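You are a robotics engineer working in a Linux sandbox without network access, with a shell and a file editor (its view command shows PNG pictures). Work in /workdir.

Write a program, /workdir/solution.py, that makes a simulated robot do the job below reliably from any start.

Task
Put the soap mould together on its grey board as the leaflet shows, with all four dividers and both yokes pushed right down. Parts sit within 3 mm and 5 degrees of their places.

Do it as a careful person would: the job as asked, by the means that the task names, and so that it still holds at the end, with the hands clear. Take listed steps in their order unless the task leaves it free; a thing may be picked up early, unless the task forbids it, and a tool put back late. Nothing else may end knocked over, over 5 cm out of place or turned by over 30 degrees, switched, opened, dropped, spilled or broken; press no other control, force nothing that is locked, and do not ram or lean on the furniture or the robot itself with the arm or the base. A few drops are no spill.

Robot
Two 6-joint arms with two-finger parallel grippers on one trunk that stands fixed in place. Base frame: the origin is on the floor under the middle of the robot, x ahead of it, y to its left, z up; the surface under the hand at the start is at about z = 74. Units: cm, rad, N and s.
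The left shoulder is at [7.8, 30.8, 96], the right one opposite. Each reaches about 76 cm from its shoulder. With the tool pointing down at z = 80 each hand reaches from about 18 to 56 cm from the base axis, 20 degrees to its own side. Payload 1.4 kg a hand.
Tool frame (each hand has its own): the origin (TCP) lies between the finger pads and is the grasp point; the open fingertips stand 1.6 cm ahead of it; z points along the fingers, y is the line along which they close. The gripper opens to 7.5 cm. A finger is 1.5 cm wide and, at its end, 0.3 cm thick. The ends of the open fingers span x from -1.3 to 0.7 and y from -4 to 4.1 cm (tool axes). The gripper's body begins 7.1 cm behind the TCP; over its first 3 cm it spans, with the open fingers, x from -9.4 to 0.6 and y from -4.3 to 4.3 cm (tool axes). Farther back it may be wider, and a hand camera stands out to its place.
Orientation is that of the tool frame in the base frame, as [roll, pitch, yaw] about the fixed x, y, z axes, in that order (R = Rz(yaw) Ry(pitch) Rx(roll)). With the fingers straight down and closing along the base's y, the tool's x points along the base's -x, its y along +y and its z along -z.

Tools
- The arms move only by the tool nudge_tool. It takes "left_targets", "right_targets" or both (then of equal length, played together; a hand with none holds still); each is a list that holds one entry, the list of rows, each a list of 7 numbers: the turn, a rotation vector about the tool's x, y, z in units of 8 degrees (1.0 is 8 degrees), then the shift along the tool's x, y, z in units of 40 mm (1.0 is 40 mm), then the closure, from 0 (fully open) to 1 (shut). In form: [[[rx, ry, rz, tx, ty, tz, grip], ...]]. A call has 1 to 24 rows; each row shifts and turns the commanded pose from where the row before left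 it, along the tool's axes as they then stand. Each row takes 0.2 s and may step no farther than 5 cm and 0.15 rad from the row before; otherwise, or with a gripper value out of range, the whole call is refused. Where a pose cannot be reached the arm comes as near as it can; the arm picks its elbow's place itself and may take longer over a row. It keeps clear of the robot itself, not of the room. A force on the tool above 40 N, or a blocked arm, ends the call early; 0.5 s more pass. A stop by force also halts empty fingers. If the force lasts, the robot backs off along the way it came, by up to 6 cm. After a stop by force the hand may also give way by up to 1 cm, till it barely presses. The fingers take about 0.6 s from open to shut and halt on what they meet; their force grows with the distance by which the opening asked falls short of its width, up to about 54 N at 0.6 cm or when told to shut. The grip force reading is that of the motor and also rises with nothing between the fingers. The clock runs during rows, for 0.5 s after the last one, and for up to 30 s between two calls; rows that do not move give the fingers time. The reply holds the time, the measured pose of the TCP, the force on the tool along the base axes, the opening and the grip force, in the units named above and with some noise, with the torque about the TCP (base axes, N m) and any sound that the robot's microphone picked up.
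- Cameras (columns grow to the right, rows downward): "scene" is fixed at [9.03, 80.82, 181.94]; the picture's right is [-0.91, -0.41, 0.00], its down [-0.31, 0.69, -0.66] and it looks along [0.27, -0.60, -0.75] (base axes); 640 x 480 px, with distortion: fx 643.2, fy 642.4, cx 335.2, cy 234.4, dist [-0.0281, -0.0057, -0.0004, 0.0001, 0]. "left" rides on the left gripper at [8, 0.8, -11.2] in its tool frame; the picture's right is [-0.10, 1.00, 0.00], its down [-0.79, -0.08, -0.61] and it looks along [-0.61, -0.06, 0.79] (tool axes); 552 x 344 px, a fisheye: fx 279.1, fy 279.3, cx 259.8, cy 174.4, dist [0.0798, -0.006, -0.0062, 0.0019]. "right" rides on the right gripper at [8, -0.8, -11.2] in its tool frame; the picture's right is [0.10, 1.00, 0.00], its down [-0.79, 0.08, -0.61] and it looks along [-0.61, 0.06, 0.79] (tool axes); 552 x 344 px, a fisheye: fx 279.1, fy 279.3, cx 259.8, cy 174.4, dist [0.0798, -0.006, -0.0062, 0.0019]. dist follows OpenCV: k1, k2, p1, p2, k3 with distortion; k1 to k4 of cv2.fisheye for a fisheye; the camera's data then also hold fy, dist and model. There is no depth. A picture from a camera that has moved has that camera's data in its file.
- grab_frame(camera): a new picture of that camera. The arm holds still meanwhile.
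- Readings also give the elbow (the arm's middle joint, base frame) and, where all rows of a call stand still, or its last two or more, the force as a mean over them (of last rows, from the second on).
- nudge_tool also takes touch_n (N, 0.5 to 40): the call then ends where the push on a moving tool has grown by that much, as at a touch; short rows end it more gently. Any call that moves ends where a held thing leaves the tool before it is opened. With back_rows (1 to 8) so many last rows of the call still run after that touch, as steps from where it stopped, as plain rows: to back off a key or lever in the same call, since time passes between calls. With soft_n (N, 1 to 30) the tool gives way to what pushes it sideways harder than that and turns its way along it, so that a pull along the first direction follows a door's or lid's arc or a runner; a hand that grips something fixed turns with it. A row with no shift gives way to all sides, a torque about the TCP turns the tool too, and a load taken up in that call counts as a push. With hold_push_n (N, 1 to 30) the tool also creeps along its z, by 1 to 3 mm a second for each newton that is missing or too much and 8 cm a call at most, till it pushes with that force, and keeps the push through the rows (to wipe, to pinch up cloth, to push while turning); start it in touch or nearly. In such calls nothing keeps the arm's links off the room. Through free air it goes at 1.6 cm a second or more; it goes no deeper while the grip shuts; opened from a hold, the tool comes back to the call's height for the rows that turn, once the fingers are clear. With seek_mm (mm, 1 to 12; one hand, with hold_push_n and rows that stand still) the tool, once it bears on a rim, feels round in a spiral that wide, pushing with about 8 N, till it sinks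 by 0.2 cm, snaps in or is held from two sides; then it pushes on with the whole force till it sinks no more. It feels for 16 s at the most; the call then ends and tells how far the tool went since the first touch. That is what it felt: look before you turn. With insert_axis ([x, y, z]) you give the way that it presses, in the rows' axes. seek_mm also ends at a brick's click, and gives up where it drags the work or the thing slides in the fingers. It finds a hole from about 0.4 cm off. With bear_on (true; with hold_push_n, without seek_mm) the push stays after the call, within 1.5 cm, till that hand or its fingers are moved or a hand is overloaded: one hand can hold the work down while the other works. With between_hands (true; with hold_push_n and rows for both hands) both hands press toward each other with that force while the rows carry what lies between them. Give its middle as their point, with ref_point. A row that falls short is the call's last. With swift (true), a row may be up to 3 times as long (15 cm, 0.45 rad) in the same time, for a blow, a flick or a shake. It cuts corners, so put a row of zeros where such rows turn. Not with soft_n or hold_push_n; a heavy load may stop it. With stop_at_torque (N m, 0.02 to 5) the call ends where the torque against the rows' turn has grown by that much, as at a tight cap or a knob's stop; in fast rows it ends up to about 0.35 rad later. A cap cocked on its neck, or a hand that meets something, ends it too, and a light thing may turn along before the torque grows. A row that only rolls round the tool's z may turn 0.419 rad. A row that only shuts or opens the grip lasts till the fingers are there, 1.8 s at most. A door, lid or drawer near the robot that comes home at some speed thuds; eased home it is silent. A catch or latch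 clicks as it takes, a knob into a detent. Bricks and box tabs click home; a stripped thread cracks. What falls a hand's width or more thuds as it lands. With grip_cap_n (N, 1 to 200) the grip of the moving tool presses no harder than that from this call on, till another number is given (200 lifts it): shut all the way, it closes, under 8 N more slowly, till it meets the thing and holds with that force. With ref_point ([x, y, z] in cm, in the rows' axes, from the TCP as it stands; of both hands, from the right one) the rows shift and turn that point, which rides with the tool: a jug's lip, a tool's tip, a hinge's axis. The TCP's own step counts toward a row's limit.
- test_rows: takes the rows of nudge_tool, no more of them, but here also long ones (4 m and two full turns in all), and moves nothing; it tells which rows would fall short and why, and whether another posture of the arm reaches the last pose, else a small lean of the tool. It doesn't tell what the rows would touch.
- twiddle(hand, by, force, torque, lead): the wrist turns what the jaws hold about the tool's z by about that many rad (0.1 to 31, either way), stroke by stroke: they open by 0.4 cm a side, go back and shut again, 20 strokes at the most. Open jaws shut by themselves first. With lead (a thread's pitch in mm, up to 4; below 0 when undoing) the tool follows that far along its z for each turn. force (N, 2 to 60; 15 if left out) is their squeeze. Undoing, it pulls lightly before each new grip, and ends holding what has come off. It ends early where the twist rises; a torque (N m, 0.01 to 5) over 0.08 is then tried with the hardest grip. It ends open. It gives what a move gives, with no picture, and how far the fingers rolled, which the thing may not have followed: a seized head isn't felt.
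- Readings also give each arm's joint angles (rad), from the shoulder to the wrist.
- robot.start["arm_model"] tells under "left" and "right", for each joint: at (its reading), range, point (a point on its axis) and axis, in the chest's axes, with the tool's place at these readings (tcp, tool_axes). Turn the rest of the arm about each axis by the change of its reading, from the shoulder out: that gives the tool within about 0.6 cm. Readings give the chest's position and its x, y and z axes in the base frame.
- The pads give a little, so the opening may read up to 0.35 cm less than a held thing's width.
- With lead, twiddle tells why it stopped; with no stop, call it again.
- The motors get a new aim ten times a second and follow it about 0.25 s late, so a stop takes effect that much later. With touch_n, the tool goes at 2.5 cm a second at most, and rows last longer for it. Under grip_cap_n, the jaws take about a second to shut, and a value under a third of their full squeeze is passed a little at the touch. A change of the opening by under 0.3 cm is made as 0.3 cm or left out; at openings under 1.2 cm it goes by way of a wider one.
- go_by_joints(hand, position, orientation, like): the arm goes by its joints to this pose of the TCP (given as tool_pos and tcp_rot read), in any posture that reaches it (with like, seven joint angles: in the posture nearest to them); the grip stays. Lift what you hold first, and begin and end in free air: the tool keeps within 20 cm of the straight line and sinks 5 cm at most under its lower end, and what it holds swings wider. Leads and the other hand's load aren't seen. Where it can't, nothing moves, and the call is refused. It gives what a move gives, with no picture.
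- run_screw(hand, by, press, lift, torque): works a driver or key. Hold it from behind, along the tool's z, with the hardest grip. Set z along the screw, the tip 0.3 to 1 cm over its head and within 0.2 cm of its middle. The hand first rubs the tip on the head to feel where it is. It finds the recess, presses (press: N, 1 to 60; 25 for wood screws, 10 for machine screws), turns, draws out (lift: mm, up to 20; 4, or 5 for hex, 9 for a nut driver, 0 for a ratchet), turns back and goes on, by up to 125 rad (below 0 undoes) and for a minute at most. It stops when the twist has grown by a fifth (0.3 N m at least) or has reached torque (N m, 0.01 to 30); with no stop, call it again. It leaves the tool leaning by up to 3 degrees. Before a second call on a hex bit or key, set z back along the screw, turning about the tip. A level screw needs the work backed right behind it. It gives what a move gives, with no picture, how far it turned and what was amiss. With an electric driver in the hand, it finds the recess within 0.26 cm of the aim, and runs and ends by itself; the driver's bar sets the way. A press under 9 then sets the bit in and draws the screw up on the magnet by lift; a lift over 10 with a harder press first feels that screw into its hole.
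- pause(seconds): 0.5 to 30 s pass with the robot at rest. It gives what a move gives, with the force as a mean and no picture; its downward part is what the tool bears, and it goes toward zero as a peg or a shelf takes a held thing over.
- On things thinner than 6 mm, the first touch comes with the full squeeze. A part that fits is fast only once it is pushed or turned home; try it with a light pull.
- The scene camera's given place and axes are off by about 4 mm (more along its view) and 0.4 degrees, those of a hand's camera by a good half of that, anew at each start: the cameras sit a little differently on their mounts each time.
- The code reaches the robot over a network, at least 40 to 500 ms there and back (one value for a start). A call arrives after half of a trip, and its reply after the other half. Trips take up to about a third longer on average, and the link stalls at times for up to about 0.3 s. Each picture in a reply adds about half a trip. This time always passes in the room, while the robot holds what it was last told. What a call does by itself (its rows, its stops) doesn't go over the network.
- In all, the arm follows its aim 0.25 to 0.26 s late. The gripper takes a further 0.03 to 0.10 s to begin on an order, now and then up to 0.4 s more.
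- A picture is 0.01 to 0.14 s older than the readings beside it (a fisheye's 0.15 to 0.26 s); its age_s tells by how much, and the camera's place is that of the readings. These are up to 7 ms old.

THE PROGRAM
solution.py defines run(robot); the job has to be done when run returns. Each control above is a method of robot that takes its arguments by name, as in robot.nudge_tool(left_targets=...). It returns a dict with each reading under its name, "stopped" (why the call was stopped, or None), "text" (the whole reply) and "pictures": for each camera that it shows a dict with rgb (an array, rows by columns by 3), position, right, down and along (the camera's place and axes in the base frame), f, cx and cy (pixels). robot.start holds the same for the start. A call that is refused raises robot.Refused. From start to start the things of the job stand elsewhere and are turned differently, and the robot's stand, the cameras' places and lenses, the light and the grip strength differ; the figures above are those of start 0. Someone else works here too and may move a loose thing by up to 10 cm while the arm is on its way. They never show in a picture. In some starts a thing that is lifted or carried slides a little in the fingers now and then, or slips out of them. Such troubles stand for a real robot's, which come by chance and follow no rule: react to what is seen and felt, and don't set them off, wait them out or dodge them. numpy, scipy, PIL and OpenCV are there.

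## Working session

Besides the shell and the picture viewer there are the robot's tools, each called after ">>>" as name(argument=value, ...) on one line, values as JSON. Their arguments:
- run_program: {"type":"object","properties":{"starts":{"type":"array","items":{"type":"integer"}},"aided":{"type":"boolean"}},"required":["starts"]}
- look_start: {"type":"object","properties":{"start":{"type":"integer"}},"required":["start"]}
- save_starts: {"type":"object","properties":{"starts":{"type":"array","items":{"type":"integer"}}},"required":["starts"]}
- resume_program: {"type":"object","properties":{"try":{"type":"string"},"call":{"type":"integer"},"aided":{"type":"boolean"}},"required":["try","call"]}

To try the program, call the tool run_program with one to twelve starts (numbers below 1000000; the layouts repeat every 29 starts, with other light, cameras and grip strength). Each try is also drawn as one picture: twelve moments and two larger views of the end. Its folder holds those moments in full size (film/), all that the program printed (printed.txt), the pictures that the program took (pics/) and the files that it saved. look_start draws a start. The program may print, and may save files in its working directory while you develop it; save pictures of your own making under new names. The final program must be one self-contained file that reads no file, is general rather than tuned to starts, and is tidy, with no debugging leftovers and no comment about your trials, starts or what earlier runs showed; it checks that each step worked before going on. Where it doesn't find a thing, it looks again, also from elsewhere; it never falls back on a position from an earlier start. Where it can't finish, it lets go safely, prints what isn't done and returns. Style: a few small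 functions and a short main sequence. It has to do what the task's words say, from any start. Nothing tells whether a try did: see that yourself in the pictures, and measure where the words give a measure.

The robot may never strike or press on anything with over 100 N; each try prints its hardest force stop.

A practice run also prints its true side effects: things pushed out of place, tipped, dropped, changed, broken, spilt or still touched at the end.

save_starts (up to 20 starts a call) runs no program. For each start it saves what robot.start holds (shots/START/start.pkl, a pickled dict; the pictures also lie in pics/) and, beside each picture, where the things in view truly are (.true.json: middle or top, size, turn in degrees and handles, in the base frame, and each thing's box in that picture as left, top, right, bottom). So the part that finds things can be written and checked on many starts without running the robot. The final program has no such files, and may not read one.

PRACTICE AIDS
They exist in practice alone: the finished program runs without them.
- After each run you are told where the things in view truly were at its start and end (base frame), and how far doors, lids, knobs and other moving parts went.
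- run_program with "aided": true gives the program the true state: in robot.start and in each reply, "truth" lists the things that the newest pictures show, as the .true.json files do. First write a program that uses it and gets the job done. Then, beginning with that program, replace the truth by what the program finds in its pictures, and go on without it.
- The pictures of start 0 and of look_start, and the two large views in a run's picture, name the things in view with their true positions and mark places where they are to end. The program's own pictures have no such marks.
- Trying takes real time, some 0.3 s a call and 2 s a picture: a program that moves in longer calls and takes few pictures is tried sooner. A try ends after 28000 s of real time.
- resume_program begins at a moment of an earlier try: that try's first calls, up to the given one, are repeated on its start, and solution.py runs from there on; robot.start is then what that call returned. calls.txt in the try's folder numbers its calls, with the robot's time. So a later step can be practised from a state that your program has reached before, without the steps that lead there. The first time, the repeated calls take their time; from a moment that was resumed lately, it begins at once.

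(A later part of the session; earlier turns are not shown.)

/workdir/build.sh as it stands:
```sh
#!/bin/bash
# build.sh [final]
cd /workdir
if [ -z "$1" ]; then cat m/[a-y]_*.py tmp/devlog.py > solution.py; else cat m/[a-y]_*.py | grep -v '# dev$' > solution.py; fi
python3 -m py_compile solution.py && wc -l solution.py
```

View /workdir/tmp/a.png

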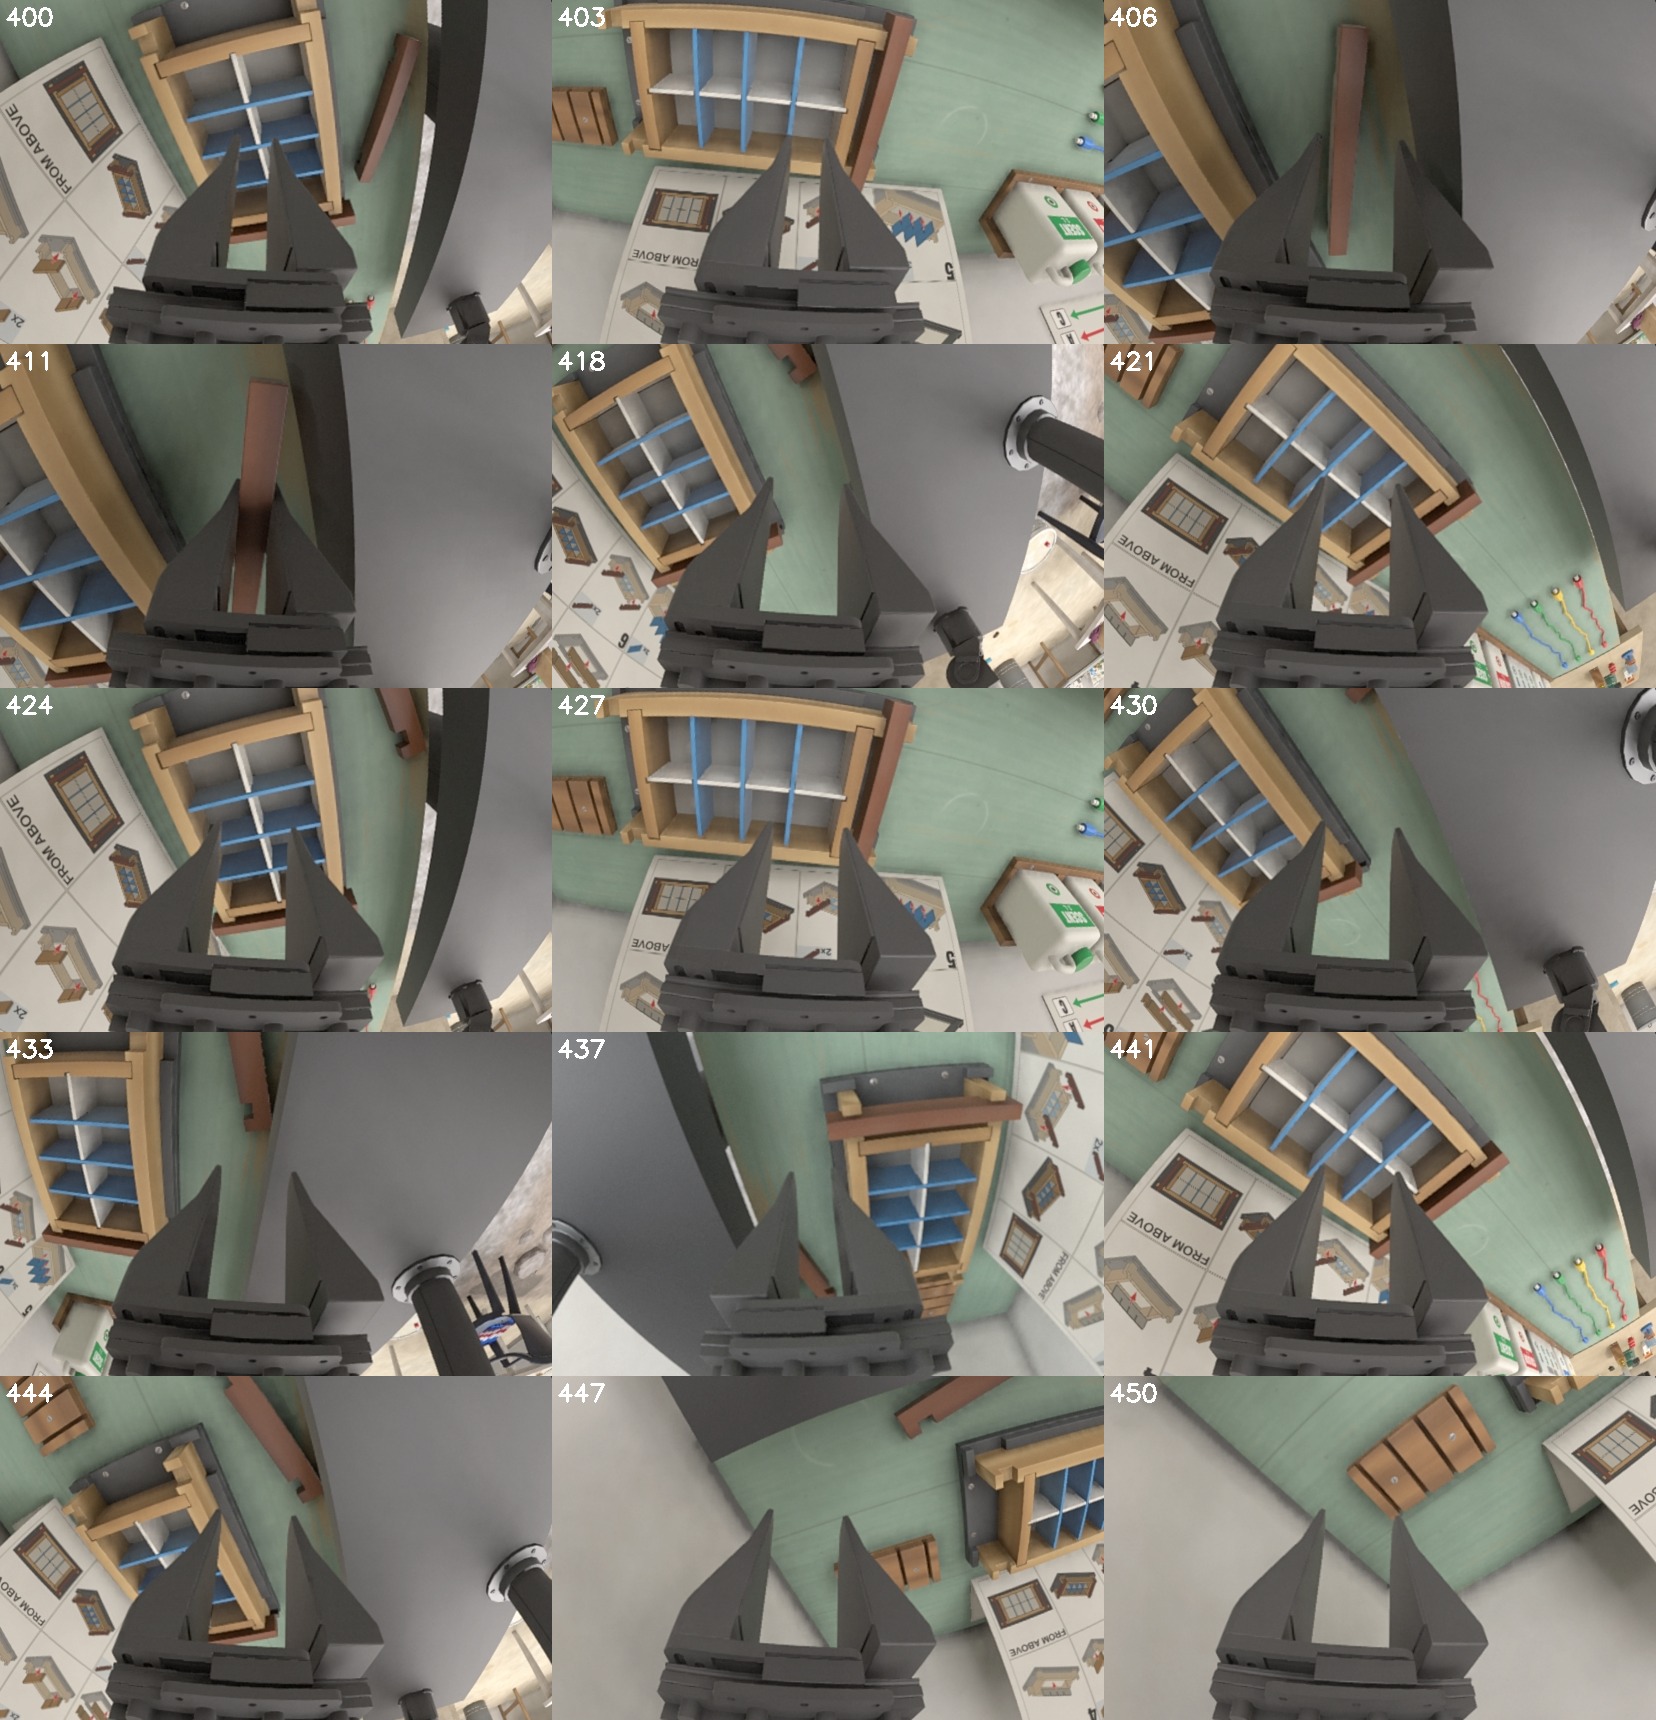

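```bash
cd /workdir && grep -B4 "DROPPED" runs/*/notes.txt | cut -c1-260 | grep -v "seen\|LEFT" | tail -60; cat > solution.py <<'E'
def run(robot):
    print(robot.start['text'][:900])
    print(robot.start.get('stopped'))
E
```

```text
runs/020_start35/notes.txt-[501]   down [ 0.17  0.    0.02 -0.02  0.29 -0.06]
runs/020_start35/notes.txt-[503] STOPPED stopped in row 9 (right hand): the held thing left the tool; the commanded pose is now the measured one t: 827.5 left_tool_pos: [24.73, 34.93, 101.07] left_tcp_rot: [-3.136, -0.003, -2.883] left_ft_force: [0.3, 0.3, 0.7
runs/020_start35/notes.txt-[504] TROUBLE the right arm was stopped
runs/020_start35/notes.txt:[505] DROPPED [ -9.64 -15.99   4.32]
--
runs/021_start82/notes.txt-[493]   down [ 0.07 -0.03 -0.05  0.05  0.17  0.17]
runs/021_start82/notes.txt-[495] STOPPED stopped in row 10 (right hand): the held thing left the tool; the commanded pose is now the measured one t: 742.4 left_tool_pos: [25.24, 35.25, 100.81] left_tcp_rot: [-3.14, 0.005, -2.875] left_ft_force: [1.0, 0.9, 0.6]
runs/021_start82/notes.txt:[497] DROPPED [ -5.59 -15.97   4.33] 0.0
--
runs/021_start85/notes.txt-[57] MOVE side L6.0/40 c11
runs/021_start85/notes.txt-[62]   down [ 0.07  0.13 -0.12  0.01  0.2   0.51]
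runs/021_start85/notes.txt-[64] STOPPED stopped in row 11 (left hand): the held thing left the tool; the commanded pose is now the measured one t: 136.1 left_tool_pos: [40.18, 11.81, 84.3] left_tcp_rot: [3.14, 0.754, 3.035] left_ft_force: [-0.4, 1.2, -0.5] lef
runs/021_start85/notes.txt:[66] DROPPED [-19.13  -1.63   5.68] 0.0
--
runs/022_start89/notes.txt-[94]   load 73.0 0.22 open 1.55 [ 0.66 -0.02  0.19 -0.43 24.98  0.19] 0.03
runs/022_start89/notes.txt-[97]   load 111.0 0.45 open 1.55 [ 0.64 -0.02  0.18 -0.39 24.89  0.2 ] 0.01
runs/022_start89/notes.txt-[97]   SLID [ 0.08 -0.   -0.06  0.03 17.1   0.12] 31 52.0 0.25
runs/022_start89/notes.txt-[103]   load 168.0 0.1 open 1.55 [ 0.68 -0.02  0.09 -0.35 42.35  0.34] 0.04
runs/022_start89/notes.txt:[103] DROPPED [-34.77   1.57   3.07] 1.55
--
runs/027_start151/notes.txt-[544]   load 58.0 0.45 open 1.54 [ 0.06 -0.01 -0.04  0.    0.39 -0.15] 0.01
runs/027_start151/notes.txt-[547]   load 58.0 0.47 open 1.54 [ 0.07 -0.01 -0.05  0.03  0.48 -0.18] 0.0
runs/027_start151/notes.txt-[547]   SLID [ 0.24 -0.    0.    0.06  0.54 -0.03] 6 58.0 0.47
runs/027_start151/notes.txt-[548] STOPPED stopped in row 7 (right hand): the held thing left the tool; the commanded pose is now the measured one t: 912.0 left_tool_pos: [24.59, 35.23, 100.86] left_tcp_rot: [3.133, -0.005, -2.887] left_ft_force: [-0.5, -0.2, 0
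runs/027_start151/notes.txt:[550] DROPPED [ -4.21 -12.39  10.64] 0.0
--
runs/027_start154/notes.txt-[79] MOVE side L9.0/5 c1
runs/027_start154/notes.txt-[83]   down [-0.06 -0.24  0.01  0.62 -0.5   0.03]
runs/027_start154/notes.txt-[85] STOPPED stopped in row 11 (left hand): the held thing left the tool; the commanded pose is now the measured one t: 158.0 left_tool_pos: [39.76, 22.06, 82.97] left_tcp_rot: [-3.056, 0.11, -3.082] left_ft_force: [-0.9, -0.1, -1.6
runs/027_start154/notes.txt:[87] DROPPED [-24.16  -0.63   5.83] 0.0
--
runs/027_start170/notes.txt-[79] MOVE side L9.0/5 c1
runs/027_start170/notes.txt-[83]   down [-0.11 -0.23 -0.09  0.47 -0.3   0.01]
runs/027_start170/notes.txt-[85] STOPPED stopped in row 11 (left hand): the held thing left the tool; the commanded pose is now the measured one t: 148.1 left_tool_pos: [37.29, 15.53, 82.96] left_tcp_rot: [-3.126, 0.156, 3.093] left_ft_force: [0.2, -0.2, -3.0]
runs/027_start170/notes.txt:[87] DROPPED [-22.95  -3.43   5.14] 0.0
--
runs/028_start182/notes.txt-[671]   down [ 0.12 -0.    0.18  0.02  0.31  0.22]
runs/028_start182/notes.txt-[675]   load 81.0 0.99 open 1.51 [ 0.03 -0.01  0.02 -0.02  0.47 -0.13] 0.0
runs/028_start182/notes.txt-[676] STOPPED stopped in row 4 (right hand): the held thing left the tool; the commanded pose is now the measured one t: 1187.3 left_tool_pos: [25.29, 35.35, 101.03] left_tcp_rot: [3.14, 0.005, -2.885] left_ft_force: [-0.2, 0.0, -0.
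runs/028_start182/notes.txt:[678] DROPPED [  0.61 -14.45   8.21] 0.0
--
runs/032_start234/notes.txt-[381] MOVE yoke R6.0/5 c4
runs/032_start234/notes.txt-[386]   down [ 0.11  0.11  0.07 -0.08  0.35  0.14]
runs/032_start234/notes.txt-[388] STOPPED stopped in row 8 (right hand): the held thing left the tool; the commanded pose is now the measured one t: 691.4 left_tool_pos: [25.13, 35.2, 101.18] left_tcp_rot: [-3.136, 0.014, -2.878] left_ft_force: [1.0, -1.3, -0.
runs/032_start234/notes.txt:[390] DROPPED [ -0.38 -12.7    3.51] 0.0
```

>>> resume_program(try="035_start258", call=412)

```text
start 258: the program ran to its end; ended at 658 s after 0 calls; force stops 0; side effects: none; picture: runs/036_start258/film.png
truly, at the start (base frame, cm): mould side middle [31.0, 11.9, 76.8], turned 6.0 degrees; mould end middle [38.7, -44.3, 76.7], turned 92.0 degrees; yoke middle [33.0, 24.7, 75.5], turned -96.0 degrees; mould side middle [31.5, 17.5, 76.8], turned 1.0 degrees; mould end middle [21.6, -28.5, 76.7], turned -8.0 degrees; yoke middle [20.9, -5.0, 75.5], turned -19.0 degrees; long divider middle [42.0, -28.3, 76.9], turned 0.0 degrees; cross divider middle [42.0, -32.1, 76.9], turned -90.0 degrees; cross divider middle [42.0, -35.9, 76.9], turned -90.0 degrees; cross divider middle [42.0, -39.7, 76.9], turned -90.0 degrees; leaflet middle [55.2, -0.2, 88.7], turned -88.0 degrees; scent can middle [48.7, 38.0, 83.0], turned -90.0 degrees; yellow coupling middle [25.7, 43.9, 74.9], turned 180.0 degrees; green coupling middle [30.7, 43.9, 74.9], turned 180.0 degrees
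truly, at the end (base frame, cm): mould side middle [28.6, -7.0, 78.2], turned 90.0 degrees; mould end middle [35.5, 2.7, 78.1], turned 90.0 degrees; yoke middle [35.6, 5.1, 80.2], turned -90.0 degrees; mould side middle [42.4, -7.1, 78.2], turned -90.0 degrees; mould end middle [35.4, -16.8, 78.1], turned -90.0 degrees; yoke middle [20.0, -19.0, 76.3], turned 114.0 degrees; long divider middle [35.4, -7.1, 78.5], turned 90.0 degrees; cross divider middle [35.4, -2.5, 78.5], turned -91.0 degrees; cross divider middle [35.4, -7.1, 78.5], turned -90.0 degrees; cross divider middle [35.4, -11.5, 78.5], turned -90.0 degrees; yellow coupling middle [25.7, 43.9, 74.9], turned 180.0 degrees; red coupling middle [20.7, 43.9, 74.9], turned 180.0 degrees; green coupling middle [30.7, 43.9, 74.9], turned 180.0 degrees; blue coupling middle [35.3, 43.9, 74.9], turned -180.0 degrees; scent can middle [48.7, 38.0, 83.0], turned -90.0 degrees; leaflet middle [55.2, -0.2, 88.7], turned -88.0 degrees
t: 657.8
left_tool_pos: [25.19, 35.08, 101.1]
left_tcp_rot: [-3.138, 0.002, -2.887]
left_ft_force: [2.7, -0.6, 0.3]
left_torque: [0.07, -0.01, 0.04]
left_gripper_width: 1.95
left_grip_force: 0.0
left_joint angles: [-0.26, -0.108, 0.0, 1.805, 1.443, 1.567, -0.005]
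left_elbow: [5.21, 29.8, 122.19]
right_tool_pos: [22.07, -8.53, 93.42]
right_tcp_rot: [2.977, -0.168, -1.978]
right_ft_force: [-3.1, -1.2, 0.4]
right_torque: [0.11, 0.07, 0.0]
right_gripper_width: 0.0
right_grip_force: 36.6
right_joint angles: [0.899, 0.351, 0.0, 1.648, 1.349, 1.456, -0.262]
right_elbow: [12.9, -21.28, 120.8]
right joints allow a turn about the tool's z of: [2.443, -1.745]
chest position: [0.01, -0.01, 96.02]
chest axes: [[1.0, 0.0, 0.0], [0.0, 1.0, 0.0], [0.0, 0.0, 1.0]]
stopped in row 8 (right hand): the held thing left the tool; the commanded pose is now the measured one
stopped in row 8 (right hand): the held thing left the tool; the commanded pose is now the measured one
```

```bash
cd /workdir && ./build.sh final && cmp solution.py tmp/final_034.py && echo restored
```

```text
1497 solution.py
restored
```

>>> run_program(starts=[263,264,265,266,267,268,269,270,271,272,273,274])

```text
start 263: the program ran to its end; ended at 860 s after 462 calls; force stops 0; side effects: none; picture: runs/037_start263/film.png
truly, at the start (base frame, cm): mould side middle [46.6, 33.4, 76.8], turned -7.0 degrees; mould end middle [31.0, -30.7, 76.7], turned -164.0 degrees; yoke middle [44.5, 28.5, 75.5], turned -90.0 degrees; mould side middle [42.2, 19.6, 76.8], turned -160.0 degrees; mould end middle [38.2, -34.5, 76.7], turned 13.0 degrees; yoke middle [32.8, -1.7, 75.5], turned 0.0 degrees; long divider middle [52.0, -23.3, 76.9], turned 0.0 degrees; cross divider middle [52.0, -27.1, 76.9], turned -90.0 degrees; cross divider middle [52.0, -30.9, 76.9], turned -90.0 degrees; cross divider middle [52.0, -34.7, 76.9], turned -90.0 degrees; leaflet middle [67.6, 0.0, 88.7], turned -90.0 degrees
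truly, at the end (base frame, cm): mould side middle [52.4, -2.0, 78.2], turned -90.0 degrees; mould end middle [45.5, -11.8, 78.1], turned -89.0 degrees; yoke middle [45.5, 10.1, 80.2], turned -90.0 degrees; mould side middle [38.6, -2.1, 78.2], turned 90.0 degrees; mould end middle [45.5, 7.8, 78.1], turned 91.0 degrees; yoke middle [45.5, -14.2, 80.2], turned -90.0 degrees; long divider middle [45.5, -2.1, 78.5], turned 90.0 degrees; cross divider middle [45.6, -6.5, 78.5], turned -90.0 degrees; cross divider middle [45.5, -2.1, 78.5], turned -90.0 degrees; cross divider middle [45.6, 2.5, 78.5], turned -90.0 degrees; red coupling middle [30.7, 48.9, 74.9], turned 180.0 degrees; yellow coupling middle [35.7, 48.9, 74.9], turned 180.0 degrees; green coupling middle [40.7, 48.9, 74.9], turned 180.0 degrees; blue coupling middle [45.3, 48.9, 74.9], turned -180.0 degrees; scent can middle [58.7, 43.0, 83.0], turned -90.0 degrees; colour can middle [58.7, 56.0, 83.0], turned -90.0 degrees
The mould is together.

start 264: the program ran to its end; ended at 1192 s after 748 calls; force stops 0; side effects: none; picture: runs/037_start264/film.png
truly, at the start (base frame, cm): mould side middle [37.7, 14.3, 76.8], turned -2.0 degrees; mould end middle [24.0, -38.6, 76.7], turned -159.0 degrees; yoke middle [44.7, 32.0, 75.5], turned 176.0 degrees; mould side middle [40.5, 18.5, 76.8], turned 180.0 degrees; mould end middle [34.2, -34.9, 76.7], turned -11.0 degrees; yoke middle [27.2, -14.7, 75.5], turned 7.0 degrees; long divider middle [47.0, -28.3, 76.9], turned 0.0 degrees; cross divider middle [47.0, -32.1, 76.9], turned -90.0 degrees; cross divider middle [47.0, -35.9, 76.9], turned -90.0 degrees; cross divider middle [47.0, -39.7, 76.9], turned -90.0 degrees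; leaflet middle [62.6, -5.0, 88.7], turned -90.0 degrees; red coupling middle [25.7, 43.9, 74.9], turned 180.0 degrees; scent can middle [53.7, 38.0, 83.0], turned -90.0 degrees; yellow coupling middle [30.7, 43.9, 74.9], turned 180.0 degrees
truly, at the end (base frame, cm): mould side middle [47.3, -7.1, 78.2], turned -90.0 degrees; mould end middle [40.4, -16.8, 78.1], turned -91.0 degrees; yoke middle [40.5, 5.2, 80.2], turned 90.0 degrees; mould side middle [33.6, -7.0, 78.2], turned 90.0 degrees; mould end middle [40.5, 2.8, 78.1], turned 90.0 degrees; yoke middle [40.5, -19.2, 80.2], turned -90.0 degrees; long divider middle [40.4, -7.1, 78.5], turned 90.0 degrees; cross divider middle [40.4, -11.6, 78.5], turned -90.0 degrees; cross divider middle [40.4, -7.1, 78.5], turned -90.0 degrees; cross divider middle [40.5, -2.5, 78.5], turned -90.0 degrees; red coupling middle [25.7, 43.9, 74.9], turned 180.0 degrees; yellow coupling middle [30.7, 43.9, 74.9], turned 180.0 degrees; green coupling middle [35.7, 43.9, 74.9], turned 180.0 degrees; blue coupling middle [40.3, 43.9, 74.9], turned -180.0 degrees; scent can middle [53.7, 38.0, 83.0], turned -90.0 degrees; colour can middle [53.7, 51.0, 83.0], turned -90.0 degrees
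Setback: the side does not go in.
The mould is together.

start 265: the program ran to its end; ended at 824 s after 457 calls; force stops 0; side effects: none; picture: runs/037_start265/film.png
truly, at the start (base frame, cm): mould side middle [46.2, 12.8, 76.8], turned -2.0 degrees; mould end middle [60.3, -46.2, 76.7], turned -98.0 degrees; yoke middle [42.1, 30.1, 75.5], turned -47.0 degrees; mould side middle [48.2, 18.1, 76.8], turned 176.0 degrees; mould end middle [37.4, -38.0, 76.7], turned 8.0 degrees; yoke middle [35.4, -0.8, 75.5], turned 9.0 degrees; long divider middle [57.0, -28.3, 76.9], turned 0.0 degrees; cross divider middle [57.0, -32.1, 76.9], turned -90.0 degrees; cross divider middle [57.0, -35.9, 76.9], turned -90.0 degrees; cross divider middle [57.0, -39.7, 76.9], turned -90.0 degrees
truly, at the end (base frame, cm): mould side middle [57.3, -7.0, 78.2], turned -90.0 degrees; mould end middle [50.5, -16.8, 78.1], turned -90.0 degrees; yoke middle [50.6, 5.2, 80.2], turned -90.0 degrees; mould side middle [43.6, -6.9, 78.2], turned 90.0 degrees; mould end middle [50.5, 2.8, 78.1], turned 90.0 degrees; yoke middle [50.5, -19.1, 80.2], turned -90.0 degrees; long divider middle [50.5, -7.1, 78.5], turned 90.0 degrees; cross divider middle [50.5, -11.5, 78.5], turned -90.0 degrees; cross divider middle [50.5, -7.0, 78.5], turned -90.0 degrees; cross divider middle [50.5, -2.5, 78.5], turned -90.0 degrees; red coupling middle [35.7, 43.9, 74.9], turned 180.0 degrees; yellow coupling middle [40.7, 43.9, 74.9], turned 180.0 degrees; green coupling middle [45.7, 43.9, 74.9], turned 180.0 degrees; blue coupling middle [50.3, 43.9, 74.9], turned -180.0 degrees; scent can middle [63.7, 38.0, 83.0], turned -90.0 degrees
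The mould is together.

start 266: the program ran to its end; ended at 748 s after 474 calls; force stops 0; side effects: none; picture: runs/037_start266/film.png
truly, at the start (base frame, cm): mould side middle [45.3, 13.2, 76.8], turned 8.0 degrees; mould end middle [43.2, -28.8, 76.7], turned 171.0 degrees; yoke middle [48.2, 25.8, 75.5], turned -86.0 degrees; mould side middle [50.5, 18.5, 76.8], turned 180.0 degrees; mould end middle [35.1, -32.9, 76.7], turned -177.0 degrees; yoke middle [35.3, -14.9, 75.5], turned -152.0 degrees; long divider middle [57.0, -28.3, 76.9], turned 0.0 degrees; cross divider middle [57.0, -32.1, 76.9], turned -90.0 degrees; cross divider middle [57.0, -35.9, 76.9], turned -90.0 degrees; cross divider middle [57.0, -39.7, 76.9], turned -90.0 degrees; leaflet middle [72.6, -5.0, 88.7], turned -90.0 degrees
truly, at the end (base frame, cm): mould side middle [57.3, -6.9, 78.2], turned -90.0 degrees; mould end middle [50.5, 2.8, 78.1], turned 91.0 degrees; yoke middle [50.5, 5.2, 80.2], turned -90.0 degrees; mould side middle [43.7, -7.1, 78.2], turned 90.0 degrees; mould end middle [50.5, -16.8, 78.1], turned -89.0 degrees; yoke middle [50.5, -19.2, 80.2], turned -89.0 degrees; long divider middle [50.5, -7.0, 78.5], turned 90.0 degrees; cross divider middle [50.5, -11.4, 78.5], turned -89.0 degrees; cross divider middle [50.5, -7.1, 78.5], turned -90.0 degrees; cross divider middle [50.5, -2.5, 78.5], turned -89.0 degrees; red coupling middle [35.7, 43.9, 74.9], turned 180.0 degrees; yellow coupling middle [40.7, 43.9, 74.9], turned 180.0 degrees; green coupling middle [45.7, 43.9, 74.9], turned 180.0 degrees; blue coupling middle [50.3, 43.9, 74.9], turned -180.0 degrees; scent can middle [63.7, 38.0, 83.0], turned -90.0 degrees
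The mould is together.

start 267: the program ran to its end; ended at 851 s after 442 calls; force stops 0; side effects: none; picture: runs/037_start267/film.png
truly, at the start (base frame, cm): mould side middle [52.3, -17.3, 76.8], turned -44.0 degrees; mould end middle [11.5, -61.2, 76.7], turned -142.0 degrees; yoke middle [67.2, -11.0, 75.5], turned -36.0 degrees; mould side middle [55.9, -15.6, 76.8], turned 135.0 degrees; mould end middle [9.3, -48.3, 76.7], turned 60.0 degrees; yoke middle [32.9, -15.7, 75.5], turned 148.0 degrees; long divider middle [27.4, -53.2, 76.9], turned -45.0 degrees; cross divider middle [24.7, -55.9, 76.9], turned -135.0 degrees; cross divider middle [22.0, -58.6, 76.9], turned -135.0 degrees; cross divider middle [19.3, -61.3, 76.9], turned -135.0 degrees; leaflet middle [54.9, -48.3, 88.7], turned -136.0 degrees
truly, at the end (base frame, cm): mould side middle [33.0, -28.7, 78.2], turned 45.0 degrees; mould end middle [30.9, -40.4, 78.1], turned -135.0 degrees; yoke middle [46.5, -24.8, 80.2], turned -135.0 degrees; mould side middle [42.7, -38.4, 78.2], turned -135.0 degrees; mould end middle [44.8, -26.6, 78.1], turned 45.0 degrees; yoke middle [29.3, -42.2, 80.2], turned 45.0 degrees; long divider middle [37.9, -33.4, 78.5], turned 45.0 degrees; cross divider middle [34.8, -36.6, 78.5], turned -135.0 degrees; cross divider middle [37.9, -33.4, 78.5], turned -135.0 degrees; cross divider middle [41.1, -30.3, 78.5], turned -135.0 degrees; leaflet middle [54.9, -48.3, 88.7], turned -136.0 degrees
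The mould is together.

start 268: the program ran to its end; ended at 752 s after 457 calls; force stops 0; side effects: none; picture: runs/037_start268/film.png
truly, at the start (base frame, cm): mould side middle [43.5, 16.5, 76.8], turned 10.0 degrees; mould end middle [35.3, -31.9, 76.7], turned -3.0 degrees; yoke middle [41.5, 38.7, 75.5], turned -95.0 degrees; mould side middle [52.5, 29.7, 76.8], turned 8.0 degrees; mould end middle [41.8, -35.0, 76.7], turned 1.0 degrees; yoke middle [30.6, -12.6, 75.5], turned -21.0 degrees; long divider middle [52.0, -23.3, 76.9], turned 0.0 degrees; cross divider middle [52.0, -27.1, 76.9], turned -90.0 degrees; cross divider middle [52.0, -30.9, 76.9], turned -90.0 degrees; cross divider middle [52.0, -34.7, 76.9], turned -90.0 degrees; red coupling middle [30.7, 48.9, 74.9], turned 180.0 degrees; yellow coupling middle [35.7, 48.9, 74.9], turned 180.0 degrees; green coupling middle [40.7, 48.9, 74.9], turned 180.0 degrees; blue coupling middle [45.3, 48.9, 74.9], turned -180.0 degrees; scent can middle [58.7, 43.0, 83.0], turned -90.0 degrees; colour can middle [58.7, 56.0, 83.0], turned -90.0 degrees
truly, at the end (base frame, cm): mould side middle [38.6, -2.0, 78.2], turned 90.0 degrees; mould end middle [45.4, -11.8, 78.1], turned -90.0 degrees; yoke middle [45.5, 10.2, 80.2], turned -90.0 degrees; mould side middle [52.3, -2.0, 78.2], turned -90.0 degrees; mould end middle [45.5, 7.8, 78.1], turned 90.0 degrees; yoke middle [45.4, -14.2, 80.2], turned -90.0 degrees; long divider middle [45.5, -1.9, 78.5], turned 90.0 degrees; cross divider middle [45.6, -6.3, 78.5], turned -90.0 degrees; cross divider middle [45.5, -1.9, 78.5], turned -90.0 degrees; cross divider middle [45.6, 2.7, 78.5], turned -90.0 degrees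; red coupling middle [30.7, 48.9, 74.9], turned 180.0 degrees; yellow coupling middle [35.7, 48.9, 74.9], turned 180.0 degrees; green coupling middle [40.7, 48.9, 74.9], turned 180.0 degrees; blue coupling middle [45.3, 48.9, 74.9], turned -180.0 degrees; scent can middle [58.7, 43.0, 83.0], turned -90.0 degrees; colour can middle [58.7, 56.0, 83.0], turned -90.0 degrees
The mould is together.

start 269: the program ran to its end; ended at 793 s after 468 calls; force stops 0; side effects: none; picture: runs/037_start269/film.png
truly, at the start (base frame, cm): mould side middle [41.3, 17.6, 76.8], turned 0.0 degrees; mould end middle [30.0, -25.8, 76.7], turned -152.0 degrees; yoke middle [36.9, 30.8, 75.5], turned 101.0 degrees; mould side middle [47.1, 23.7, 76.8], turned -180.0 degrees; mould end middle [42.8, -31.8, 76.7], turned 9.0 degrees; yoke middle [32.3, 1.6, 75.5], turned 174.0 degrees; long divider middle [52.0, -23.3, 76.9], turned 0.0 degrees; cross divider middle [52.0, -27.1, 76.9], turned -90.0 degrees; cross divider middle [52.0, -30.9, 76.9], turned -90.0 degrees; cross divider middle [52.0, -34.7, 76.9], turned -90.0 degrees; leaflet middle [67.6, 0.0, 88.7], turned -90.0 degrees
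truly, at the end (base frame, cm): mould side middle [52.3, -2.0, 78.2], turned -90.0 degrees; mould end middle [45.4, -11.8, 78.1], turned -90.0 degrees; yoke middle [45.5, 10.1, 80.2], turned 90.0 degrees; mould side middle [38.6, -2.0, 78.2], turned 90.0 degrees; mould end middle [45.5, 7.7, 78.1], turned 90.0 degrees; yoke middle [45.5, -14.2, 80.2], turned 90.0 degrees; long divider middle [45.5, -2.0, 78.5], turned 90.0 degrees; cross divider middle [45.4, -6.5, 78.5], turned -90.0 degrees; cross divider middle [45.5, 2.5, 78.5], turned -91.0 degrees; cross divider middle [45.4, -2.0, 78.5], turned -91.0 degrees; red coupling middle [30.7, 48.9, 74.9], turned 180.0 degrees; yellow coupling middle [35.7, 48.9, 74.9], turned 180.0 degrees; green coupling middle [40.7, 48.9, 74.9], turned 180.0 degrees; blue coupling middle [45.3, 48.9, 74.9], turned -180.0 degrees; scent can middle [58.7, 43.0, 83.0], turned -90.0 degrees; colour can middle [58.7, 56.0, 83.0], turned -90.0 degrees
The mould is together.

start 270: the program ran to its end; ended at 831 s after 482 calls; force stops 0; side effects: none; picture: runs/037_start270/film.png
truly, at the start (base frame, cm): mould side middle [43.6, 18.1, 76.8], turned -4.0 degrees; mould end middle [34.1, -27.5, 76.7], turned 151.0 degrees; yoke middle [37.9, 32.5, 75.5], turned 89.0 degrees; mould side middle [44.4, 22.6, 76.8], turned 180.0 degrees; mould end middle [56.2, -40.5, 76.7], turned 87.0 degrees; yoke middle [30.7, -1.1, 75.5], turned 14.0 degrees; long divider middle [52.0, -23.3, 76.9], turned 0.0 degrees; cross divider middle [52.0, -27.1, 76.9], turned -90.0 degrees; cross divider middle [52.0, -30.9, 76.9], turned -90.0 degrees; cross divider middle [52.0, -34.7, 76.9], turned -90.0 degrees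; leaflet middle [67.7, 0.4, 88.7], turned -89.0 degrees; red coupling middle [30.7, 48.9, 74.9], turned 180.0 degrees; yellow coupling middle [35.7, 48.9, 74.9], turned 180.0 degrees; scent can middle [58.7, 43.0, 83.0], turned -90.0 degrees; green coupling middle [40.7, 48.9, 74.9], turned 180.0 degrees
truly, at the end (base frame, cm): mould side middle [52.3, -1.9, 78.2], turned -90.0 degrees; mould end middle [45.5, -11.8, 78.1], turned -90.0 degrees; yoke middle [45.6, 10.2, 80.2], turned 90.0 degrees; mould side middle [38.7, -2.0, 78.2], turned 90.0 degrees; mould end middle [45.5, 7.8, 78.1], turned 90.0 degrees; yoke middle [45.4, -14.2, 80.2], turned -90.0 degrees; long divider middle [45.4, -1.8, 78.5], turned 90.0 degrees; cross divider middle [45.4, -6.3, 78.5], turned -90.0 degrees; cross divider middle [45.4, -1.8, 78.5], turned -90.0 degrees; cross divider middle [45.5, 2.7, 78.5], turned -90.0 degrees; red coupling middle [30.7, 48.9, 74.9], turned 180.0 degrees; yellow coupling middle [35.7, 48.9, 74.9], turned 180.0 degrees; green coupling middle [40.7, 48.9, 74.9], turned 180.0 degrees; blue coupling middle [45.3, 48.9, 74.9], turned -180.0 degrees; scent can middle [58.7, 43.0, 83.0], turned -90.0 degrees; colour can middle [58.7, 56.0, 83.0], turned -90.0 degrees
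The mould is together.

start 271: the program ran to its end; ended at 695 s after 452 calls; force stops 0; side effects: none; picture: runs/037_start271/film.png
truly, at the start (base frame, cm): mould side middle [40.6, 19.9, 76.8], turned 1.0 degrees; mould end middle [32.6, -35.6, 76.7], turned 4.0 degrees; yoke middle [43.6, 31.3, 75.5], turned -94.0 degrees; mould side middle [45.4, 24.3, 76.8], turned -179.0 degrees; mould end middle [56.0, -40.0, 76.7], turned -117.0 degrees; yoke middle [30.9, 4.3, 75.5], turned -163.0 degrees; long divider middle [52.0, -23.3, 76.9], turned 0.0 degrees; cross divider middle [52.0, -27.1, 76.9], turned -90.0 degrees; cross divider middle [52.0, -30.9, 76.9], turned -90.0 degrees; cross divider middle [52.0, -34.7, 76.9], turned -90.0 degrees; leaflet middle [67.6, 0.0, 88.7], turned -90.0 degrees; red coupling middle [30.7, 48.9, 74.9], turned 180.0 degrees; yellow coupling middle [35.7, 48.9, 74.9], turned 180.0 degrees; scent can middle [58.7, 43.0, 83.0], turned -90.0 degrees; green coupling middle [40.7, 48.9, 74.9], turned 180.0 degrees
truly, at the end (base frame, cm): mould side middle [52.3, -1.9, 78.2], turned -90.0 degrees; mould end middle [45.5, 7.8, 78.1], turned 90.0 degrees; yoke middle [45.5, 10.2, 80.2], turned -90.0 degrees; mould side middle [38.6, -2.0, 78.2], turned 90.0 degrees; mould end middle [45.5, -11.8, 78.1], turned -89.0 degrees; yoke middle [45.5, -14.2, 80.2], turned 90.0 degrees; long divider middle [45.4, -2.1, 78.5], turned 90.0 degrees; cross divider middle [45.5, -6.5, 78.5], turned -90.0 degrees; cross divider middle [45.5, -2.0, 78.5], turned -90.0 degrees; cross divider middle [45.5, 2.5, 78.5], turned -90.0 degrees; red coupling middle [30.7, 48.9, 74.9], turned 180.0 degrees; yellow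 coupling middle [35.7, 48.9, 74.9], turned 180.0 degrees; green coupling middle [40.7, 48.9, 74.9], turned 180.0 degrees; blue coupling middle [45.3, 48.9, 74.9], turned -180.0 degrees; scent can middle [58.7, 43.0, 83.0], turned -90.0 degrees; colour can middle [58.7, 56.0, 83.0], turned -90.0 degrees
The mould is together.

start 272: the program ran to its end; ended at 804 s after 493 calls; force stops 0; side effects: none; picture: runs/037_start272/film.png
truly, at the start (base frame, cm): mould side middle [34.4, 16.1, 76.8], turned 169.0 degrees; mould end middle [26.2, -33.8, 76.7], turned -3.0 degrees; yoke middle [31.4, 35.6, 75.5], turned -102.0 degrees; mould side middle [31.0, 25.3, 76.8], turned 179.0 degrees; mould end middle [32.5, -34.5, 76.7], turned -13.0 degrees; yoke middle [21.0, -5.4, 75.5], turned -25.0 degrees; long divider middle [42.0, -23.3, 76.9], turned 0.0 degrees; cross divider middle [42.0, -27.1, 76.9], turned -90.0 degrees; cross divider middle [42.0, -30.9, 76.9], turned -90.0 degrees; cross divider middle [42.0, -34.7, 76.9], turned -90.0 degrees; leaflet middle [57.6, 0.0, 88.7], turned -90.0 degrees; scent can middle [48.7, 43.0, 83.0], turned -90.0 degrees
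truly, at the end (base frame, cm): mould side middle [42.3, -2.0, 78.2], turned -90.0 degrees; mould end middle [35.5, -11.8, 78.1], turned -90.0 degrees; yoke middle [35.5, 10.2, 80.2], turned -90.0 degrees; mould side middle [28.7, -2.1, 78.2], turned 90.0 degrees; mould end middle [35.5, 7.7, 78.1], turned 90.0 degrees; yoke middle [35.5, -14.3, 80.2], turned 90.0 degrees; long divider middle [35.4, -2.0, 78.5], turned 90.0 degrees; cross divider middle [35.4, -6.5, 78.5], turned -90.0 degrees; cross divider middle [35.5, -2.0, 78.5], turned -90.0 degrees; cross divider middle [35.5, 2.4, 78.5], turned -90.0 degrees; yellow coupling middle [25.7, 48.9, 74.9], turned 180.0 degrees; red coupling middle [20.7, 48.9, 74.9], turned 180.0 degrees; green coupling middle [30.7, 48.9, 74.9], turned 180.0 degrees; blue coupling middle [35.3, 48.9, 74.9], turned -180.0 degrees; scent can middle [48.7, 43.0, 83.0], turned -90.0 degrees; colour can middle [48.7, 56.0, 83.0], turned -90.0 degrees
Setback: the left arm was stopped.
The mould is together.

start 273: the program ran to its end; ended at 747 s after 456 calls; force stops 0; side effects: none; picture: runs/037_start273/film.png
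truly, at the start (base frame, cm): mould side middle [45.5, 16.6, 76.8], turned -2.0 degrees; mould end middle [37.7, -34.9, 76.7], turned 75.0 degrees; yoke middle [45.6, 35.5, 75.5], turned -12.0 degrees; mould side middle [43.3, 21.9, 76.8], turned -174.0 degrees; mould end middle [34.0, -40.8, 76.7], turned -86.0 degrees; yoke middle [30.8, 3.3, 75.5], turned -165.0 degrees; long divider middle [52.0, -23.3, 76.9], turned 0.0 degrees; cross divider middle [52.0, -27.1, 76.9], turned -90.0 degrees; cross divider middle [52.0, -30.9, 76.9], turned -90.0 degrees; cross divider middle [52.0, -34.7, 76.9], turned -90.0 degrees; leaflet middle [67.6, 0.0, 88.7], turned -90.0 degrees
truly, at the end (base frame, cm): mould side middle [52.3, -2.0, 78.2], turned -90.0 degrees; mould end middle [45.5, 7.8, 78.1], turned 90.0 degrees; yoke middle [45.6, 10.2, 80.2], turned -90.0 degrees; mould side middle [38.7, -2.0, 78.2], turned 90.0 degrees; mould end middle [45.5, -11.8, 78.1], turned -90.0 degrees; yoke middle [45.5, -14.2, 80.2], turned 90.0 degrees; long divider middle [45.6, -2.0, 78.5], turned 90.0 degrees; cross divider middle [45.6, -6.5, 78.5], turned -90.0 degrees; cross divider middle [45.5, -2.0, 78.5], turned -90.0 degrees; cross divider middle [45.6, 2.5, 78.5], turned -90.0 degrees; red coupling middle [30.7, 48.9, 74.9], turned 180.0 degrees; yellow coupling middle [35.7, 48.9, 74.9], turned 180.0 degrees; green coupling middle [40.7, 48.9, 74.9], turned 180.0 degrees; blue coupling middle [45.3, 48.9, 74.9], turned -180.0 degrees; scent can middle [58.7, 43.0, 83.0], turned -90.0 degrees; colour can middle [58.7, 56.0, 83.0], turned -90.0 degrees
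The mould is together.

start 274: the program ran to its end; ended at 758 s after 486 calls; force stops 0; side effects: none; picture: runs/037_start274/film.png
truly, at the start (base frame, cm): mould side middle [50.3, 14.7, 76.8], turned -1.0 degrees; mould end middle [34.7, -27.9, 76.7], turned 160.0 degrees; yoke middle [41.5, 30.9, 75.5], turned -127.0 degrees; mould side middle [50.5, 18.5, 76.8], turned -180.0 degrees; mould end middle [45.8, -39.1, 76.7], turned 4.0 degrees; yoke middle [34.6, -8.2, 75.5], turned -158.0 degrees; long divider middle [57.0, -28.3, 76.9], turned 0.0 degrees; cross divider middle [57.0, -32.1, 76.9], turned -90.0 degrees; cross divider middle [57.0, -35.9, 76.9], turned -90.0 degrees; cross divider middle [57.0, -39.7, 76.9], turned -90.0 degrees; red coupling middle [35.7, 43.9, 74.9], turned -180.0 degrees; yellow coupling middle [40.7, 43.9, 74.9], turned -180.0 degrees; green coupling middle [45.7, 43.9, 74.9], turned -180.0 degrees; leaflet middle [72.6, -5.0, 88.7], turned -90.0 degrees; blue coupling middle [50.3, 43.9, 74.9], turned -180.0 degrees; scent can middle [63.7, 38.0, 83.0], turned -90.0 degrees
truly, at the end (base frame, cm): mould side middle [57.3, -6.9, 78.2], turned -90.0 degrees; mould end middle [50.5, -16.7, 78.1], turned -90.0 degrees; yoke middle [50.6, 5.3, 80.2], turned -90.0 degrees; mould side middle [43.7, -6.9, 78.2], turned 90.0 degrees; mould end middle [50.5, 2.8, 78.1], turned 90.0 degrees; yoke middle [50.4, -19.2, 80.2], turned 90.0 degrees; long divider middle [50.4, -7.1, 78.5], turned 90.0 degrees; cross divider middle [50.5, -11.5, 78.5], turned -90.0 degrees; cross divider middle [50.4, -7.0, 78.5], turned -90.0 degrees; cross divider middle [50.5, -2.6, 78.5], turned -90.0 degrees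; red coupling middle [35.7, 43.9, 74.9], turned -180.0 degrees; yellow coupling middle [40.7, 43.9, 74.9], turned -180.0 degrees; green coupling middle [45.7, 43.9, 74.9], turned -180.0 degrees; blue coupling middle [50.3, 43.9, 74.9], turned -180.0 degrees; scent can middle [63.7, 38.0, 83.0], turned -90.0 degrees
The mould is together.
```

```bash
cd /workdir && grep -n -B3 -A3 "go_by_joints" runs/037_start272/calls.txt | tr '\n' ';'; echo; python3 - <<'E'
import cv2,glob,numpy as np
d='/workdir/runs/037_start272'
calls=[l.split() for l in open(d+'/calls.txt')]
stop=[int(c[0]) for c in calls if c[-1]=='go_by_joints'][0]
g=[int(c[0]) for c in calls if c[-1]=='grab_frame']
fs=[f for f in sorted(glob.glob(d+'/pics/*.png')) if '/000_' not in f]
i=np.searchsorted(g,stop); ims=[]
for c,f in list(zip(g,fs))[i-2:i+1]:
    o=(255*(cv2.imread(f)/255.)**.7).astype(np.uint8); cv2.putText(o,str(c),(5,25),0,.8,(255,255,255),2); ims.append(o)
cv2.imwrite('/workdir/tmp/a.png',np.hstack(ims)); print('stop',stop)
R={251:((50.5,-7),0,"57.4 -7.1 50.5 -16.8 50.5 5.2 43.6 -7.0 50.4 2.8 50.5 -19.2 50.5 -7.1 50.6 -11.6 50.5 -7.1 50.5 -2.6"),
252:((45.5,-7),0,"52.3 -7 45.5 -16.8 45.5 5.2 38.6 -7 45.6 2.8 45.4 -19.2 45.5 -7.1 45.5 -11.5 45.5 -7.1 45.5 -2.6"),
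253:((40.5,-7),0,"47.3 -7 40.5 -16.9 40.5 5.1 33.6 -7.1 40.5 2.7 40.4 -19.2 40.5 -7.1 40.5 -11.6 40.6 -2.5 40.5 -7.1"),
254:((40.5,-7),0,"47.3 -7.1 40.4 -16.8 40.6 5.2 33.6 -6.9 40.5 2.8 40.5 -19.2 40.4 -7 40.4 -11.5 40.4 -7 40.4 -2.4"),
255:((41.33,-37.12),-45,"36.5 -32.3 48.2 -30.2 50 -28.5 46.2 -42 34.4 -44 32.7 -45.8 41.3 -37 38.2 -40.2 41.4 -37.1 44.5 -33.9"),
256:((50.5,-7),0,"57.3 -7 50.5 -16.8 50.5 5.2 43.6 -7 50.5 2.8 50.5 -19.2 50.4 -7.1 50.4 -11.6 50.5 -7.1 50.5 -2.5"),
257:((45.5,-7),0,"52.3 -7.1 45.4 -16.8 45.6 5.1 38.7 -7.1 45.5 2.7 45.4 -19.2 45.4 -7.1 45.5 -11.5 45.5 -2.5 45.5 -7.1"),
259:((50.5,-7),0,"57.3 -7 50.5 2.8 50.6 5.2 43.7 -7 50.5 -16.8 50.5 -19.2 50.5 -6.9 50.5 -11.4 50.5 -7 50.5 -2.4"),
260:((45.5,-2),0,"38.6 -2 45.5 7.8 45.4 10.3 52.3 -2 45.5 -11.7 45.4 -14.2 45.4 -1.9 45.5 -6.4 45.5 2.6 45.4 -2"),
261:((50.5,-7),0,"43.6 -7 50.5 2.8 50.5 5.2 57.3 -7 50.5 -16.8 50.4 -19.2 50.5 -7.1 50.5 -11.6 50.5 -7.1 50.5 -2.5"),
262:((50.5,-7),0,"43.7 -7 50.5 2.8 50.6 5.2 57.3 -6.9 50.5 -16.8 50.5 -19.2 50.5 -7.1 50.5 -11.5 50.5 -7.1 50.5 -2.5"),
263:((45.5,-2),0,"52.4 -2 45.5 -11.8 45.5 10.1 38.6 -2.1 45.5 7.8 45.5 -14.2 45.5 -2.1 45.6 -6.5 45.5 -2.1 45.6 2.5"),
264:((40.5,-7),0,"47.3 -7.1 40.4 -16.8 40.5 5.2 33.6 -7 40.5 2.8 40.5 -19.2 40.4 -7.1 40.4 -11.6 40.4 -7.1 40.5 -2.5"),
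265:((50.5,-7),0,"57.3 -7 50.5 -16.8 50.6 5.2 43.6 -6.9 50.5 2.8 50.5 -19.1 50.5 -7.1 50.5 -11.5 50.5 -7 50.5 -2.5"),
266:((50.5,-7),0,"57.3 -6.9 50.5 2.8 50.5 5.2 43.7 -7.1 50.5 -16.8 50.5 -19.2 50.5 -7 50.5 -11.4 50.5 -7.1 50.5 -2.5"),
267:((37.8,-33.57),-45,"33 -28.7 30.9 -40.4 46.5 -24.8 42.7 -38.4 44.8 -26.6 29.3 -42.2 37.9 -33.4 34.8 -36.6 37.9 -33.4 41.1 -30.3"),
268:((45.5,-2),0,"38.6 -2 45.4 -11.8 45.5 10.2 52.3 -2 45.5 7.8 45.4 -14.2 45.5 -1.9 45.6 -6.3 45.5 -1.9 45.6 2.7"),
269:((45.5,-2),0,"52.3 -2 45.4 -11.8 45.5 10.1 38.6 -2 45.5 7.7 45.5 -14.2 45.5 -2 45.4 -6.5 45.5 2.5 45.4 -2"),
270:((45.5,-2),0,"52.3 -1.9 45.5 -11.8 45.6 10.2 38.7 -2 45.5 7.8 45.4 -14.2 45.4 -1.8 45.4 -6.3 45.4 -1.8 45.5 2.7"),
271:((45.5,-2),0,"52.3 -1.9 45.5 7.8 45.5 10.2 38.6 -2 45.5 -11.8 45.5 -14.2 45.4 -2.1 45.5 -6.5 45.5 -2 45.5 2.5"),
272:((35.5,-2),0,"42.3 -2 35.5 -11.8 35.5 10.2 28.7 -2.1 35.5 7.7 35.5 -14.3 35.4 -2 35.4 -6.5 35.5 -2 35.5 2.4"),
273:((45.5,-2),0,"52.3 -2 45.5 7.8 45.6 10.2 38.7 -2 45.5 -11.8 45.5 -14.2 45.6 -2 45.6 -6.5 45.5 -2 45.6 2.5"),
274:((50.5,-7),0,"57.3 -6.9 50.5 -16.7 50.6 5.3 43.7 -6.9 50.5 2.8 50.4 -19.2 50.4 -7.1 50.5 -11.5 50.4 -7 50.5 -2.6")}
S=np.array([(6.875,0),(-6.875,0)]+[(0,y) for y in (9.775,-9.775,12.2,-12.2,0,4.5,-4.5)])
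out={}
for s,(c,a,P) in R.items():
    a=np.radians(a); M=np.array([[np.cos(a),-np.sin(a)],[np.sin(a),np.cos(a)]])
    out[s]=round(float(10*np.linalg.norm((np.array(P.split(),float).reshape(-1,2)-c)[:,None]-S@M.T,axis=2).min(1).max()),1)
print(out)
E
cmp solution.py runs/037_start274/solution.py && cmp solution.py runs/034_start239/solution.py && echo "solution.py is the tested file"
```

```text
423-423 687.8 s pause;424-424 688.0 s grab_frame;425-425 690.1 s nudge_tool;426:426 691.0 s go_by_joints;427-427 694.0 s nudge_tool;428-428 695.2 s pause;429-429 695.4 s grab_frame;
stop 426
{251: 1.4, 252: 1.0, 253: 1.2, 254: 1.4, 255: 1.2, 256: 1.4, 257: 1.4, 259: 1.0, 260: 1.4, 261: 1.0, 262: 1.3, 263: 1.0, 264: 1.4, 265: 1.0, 266: 1.3, 267: 2.4, 268: 2.2, 269: 1.0, 270: 2.2, 271: 1.4, 272: 1.2, 273: 1.0, 274: 1.4}
solution.py is the tested file
```

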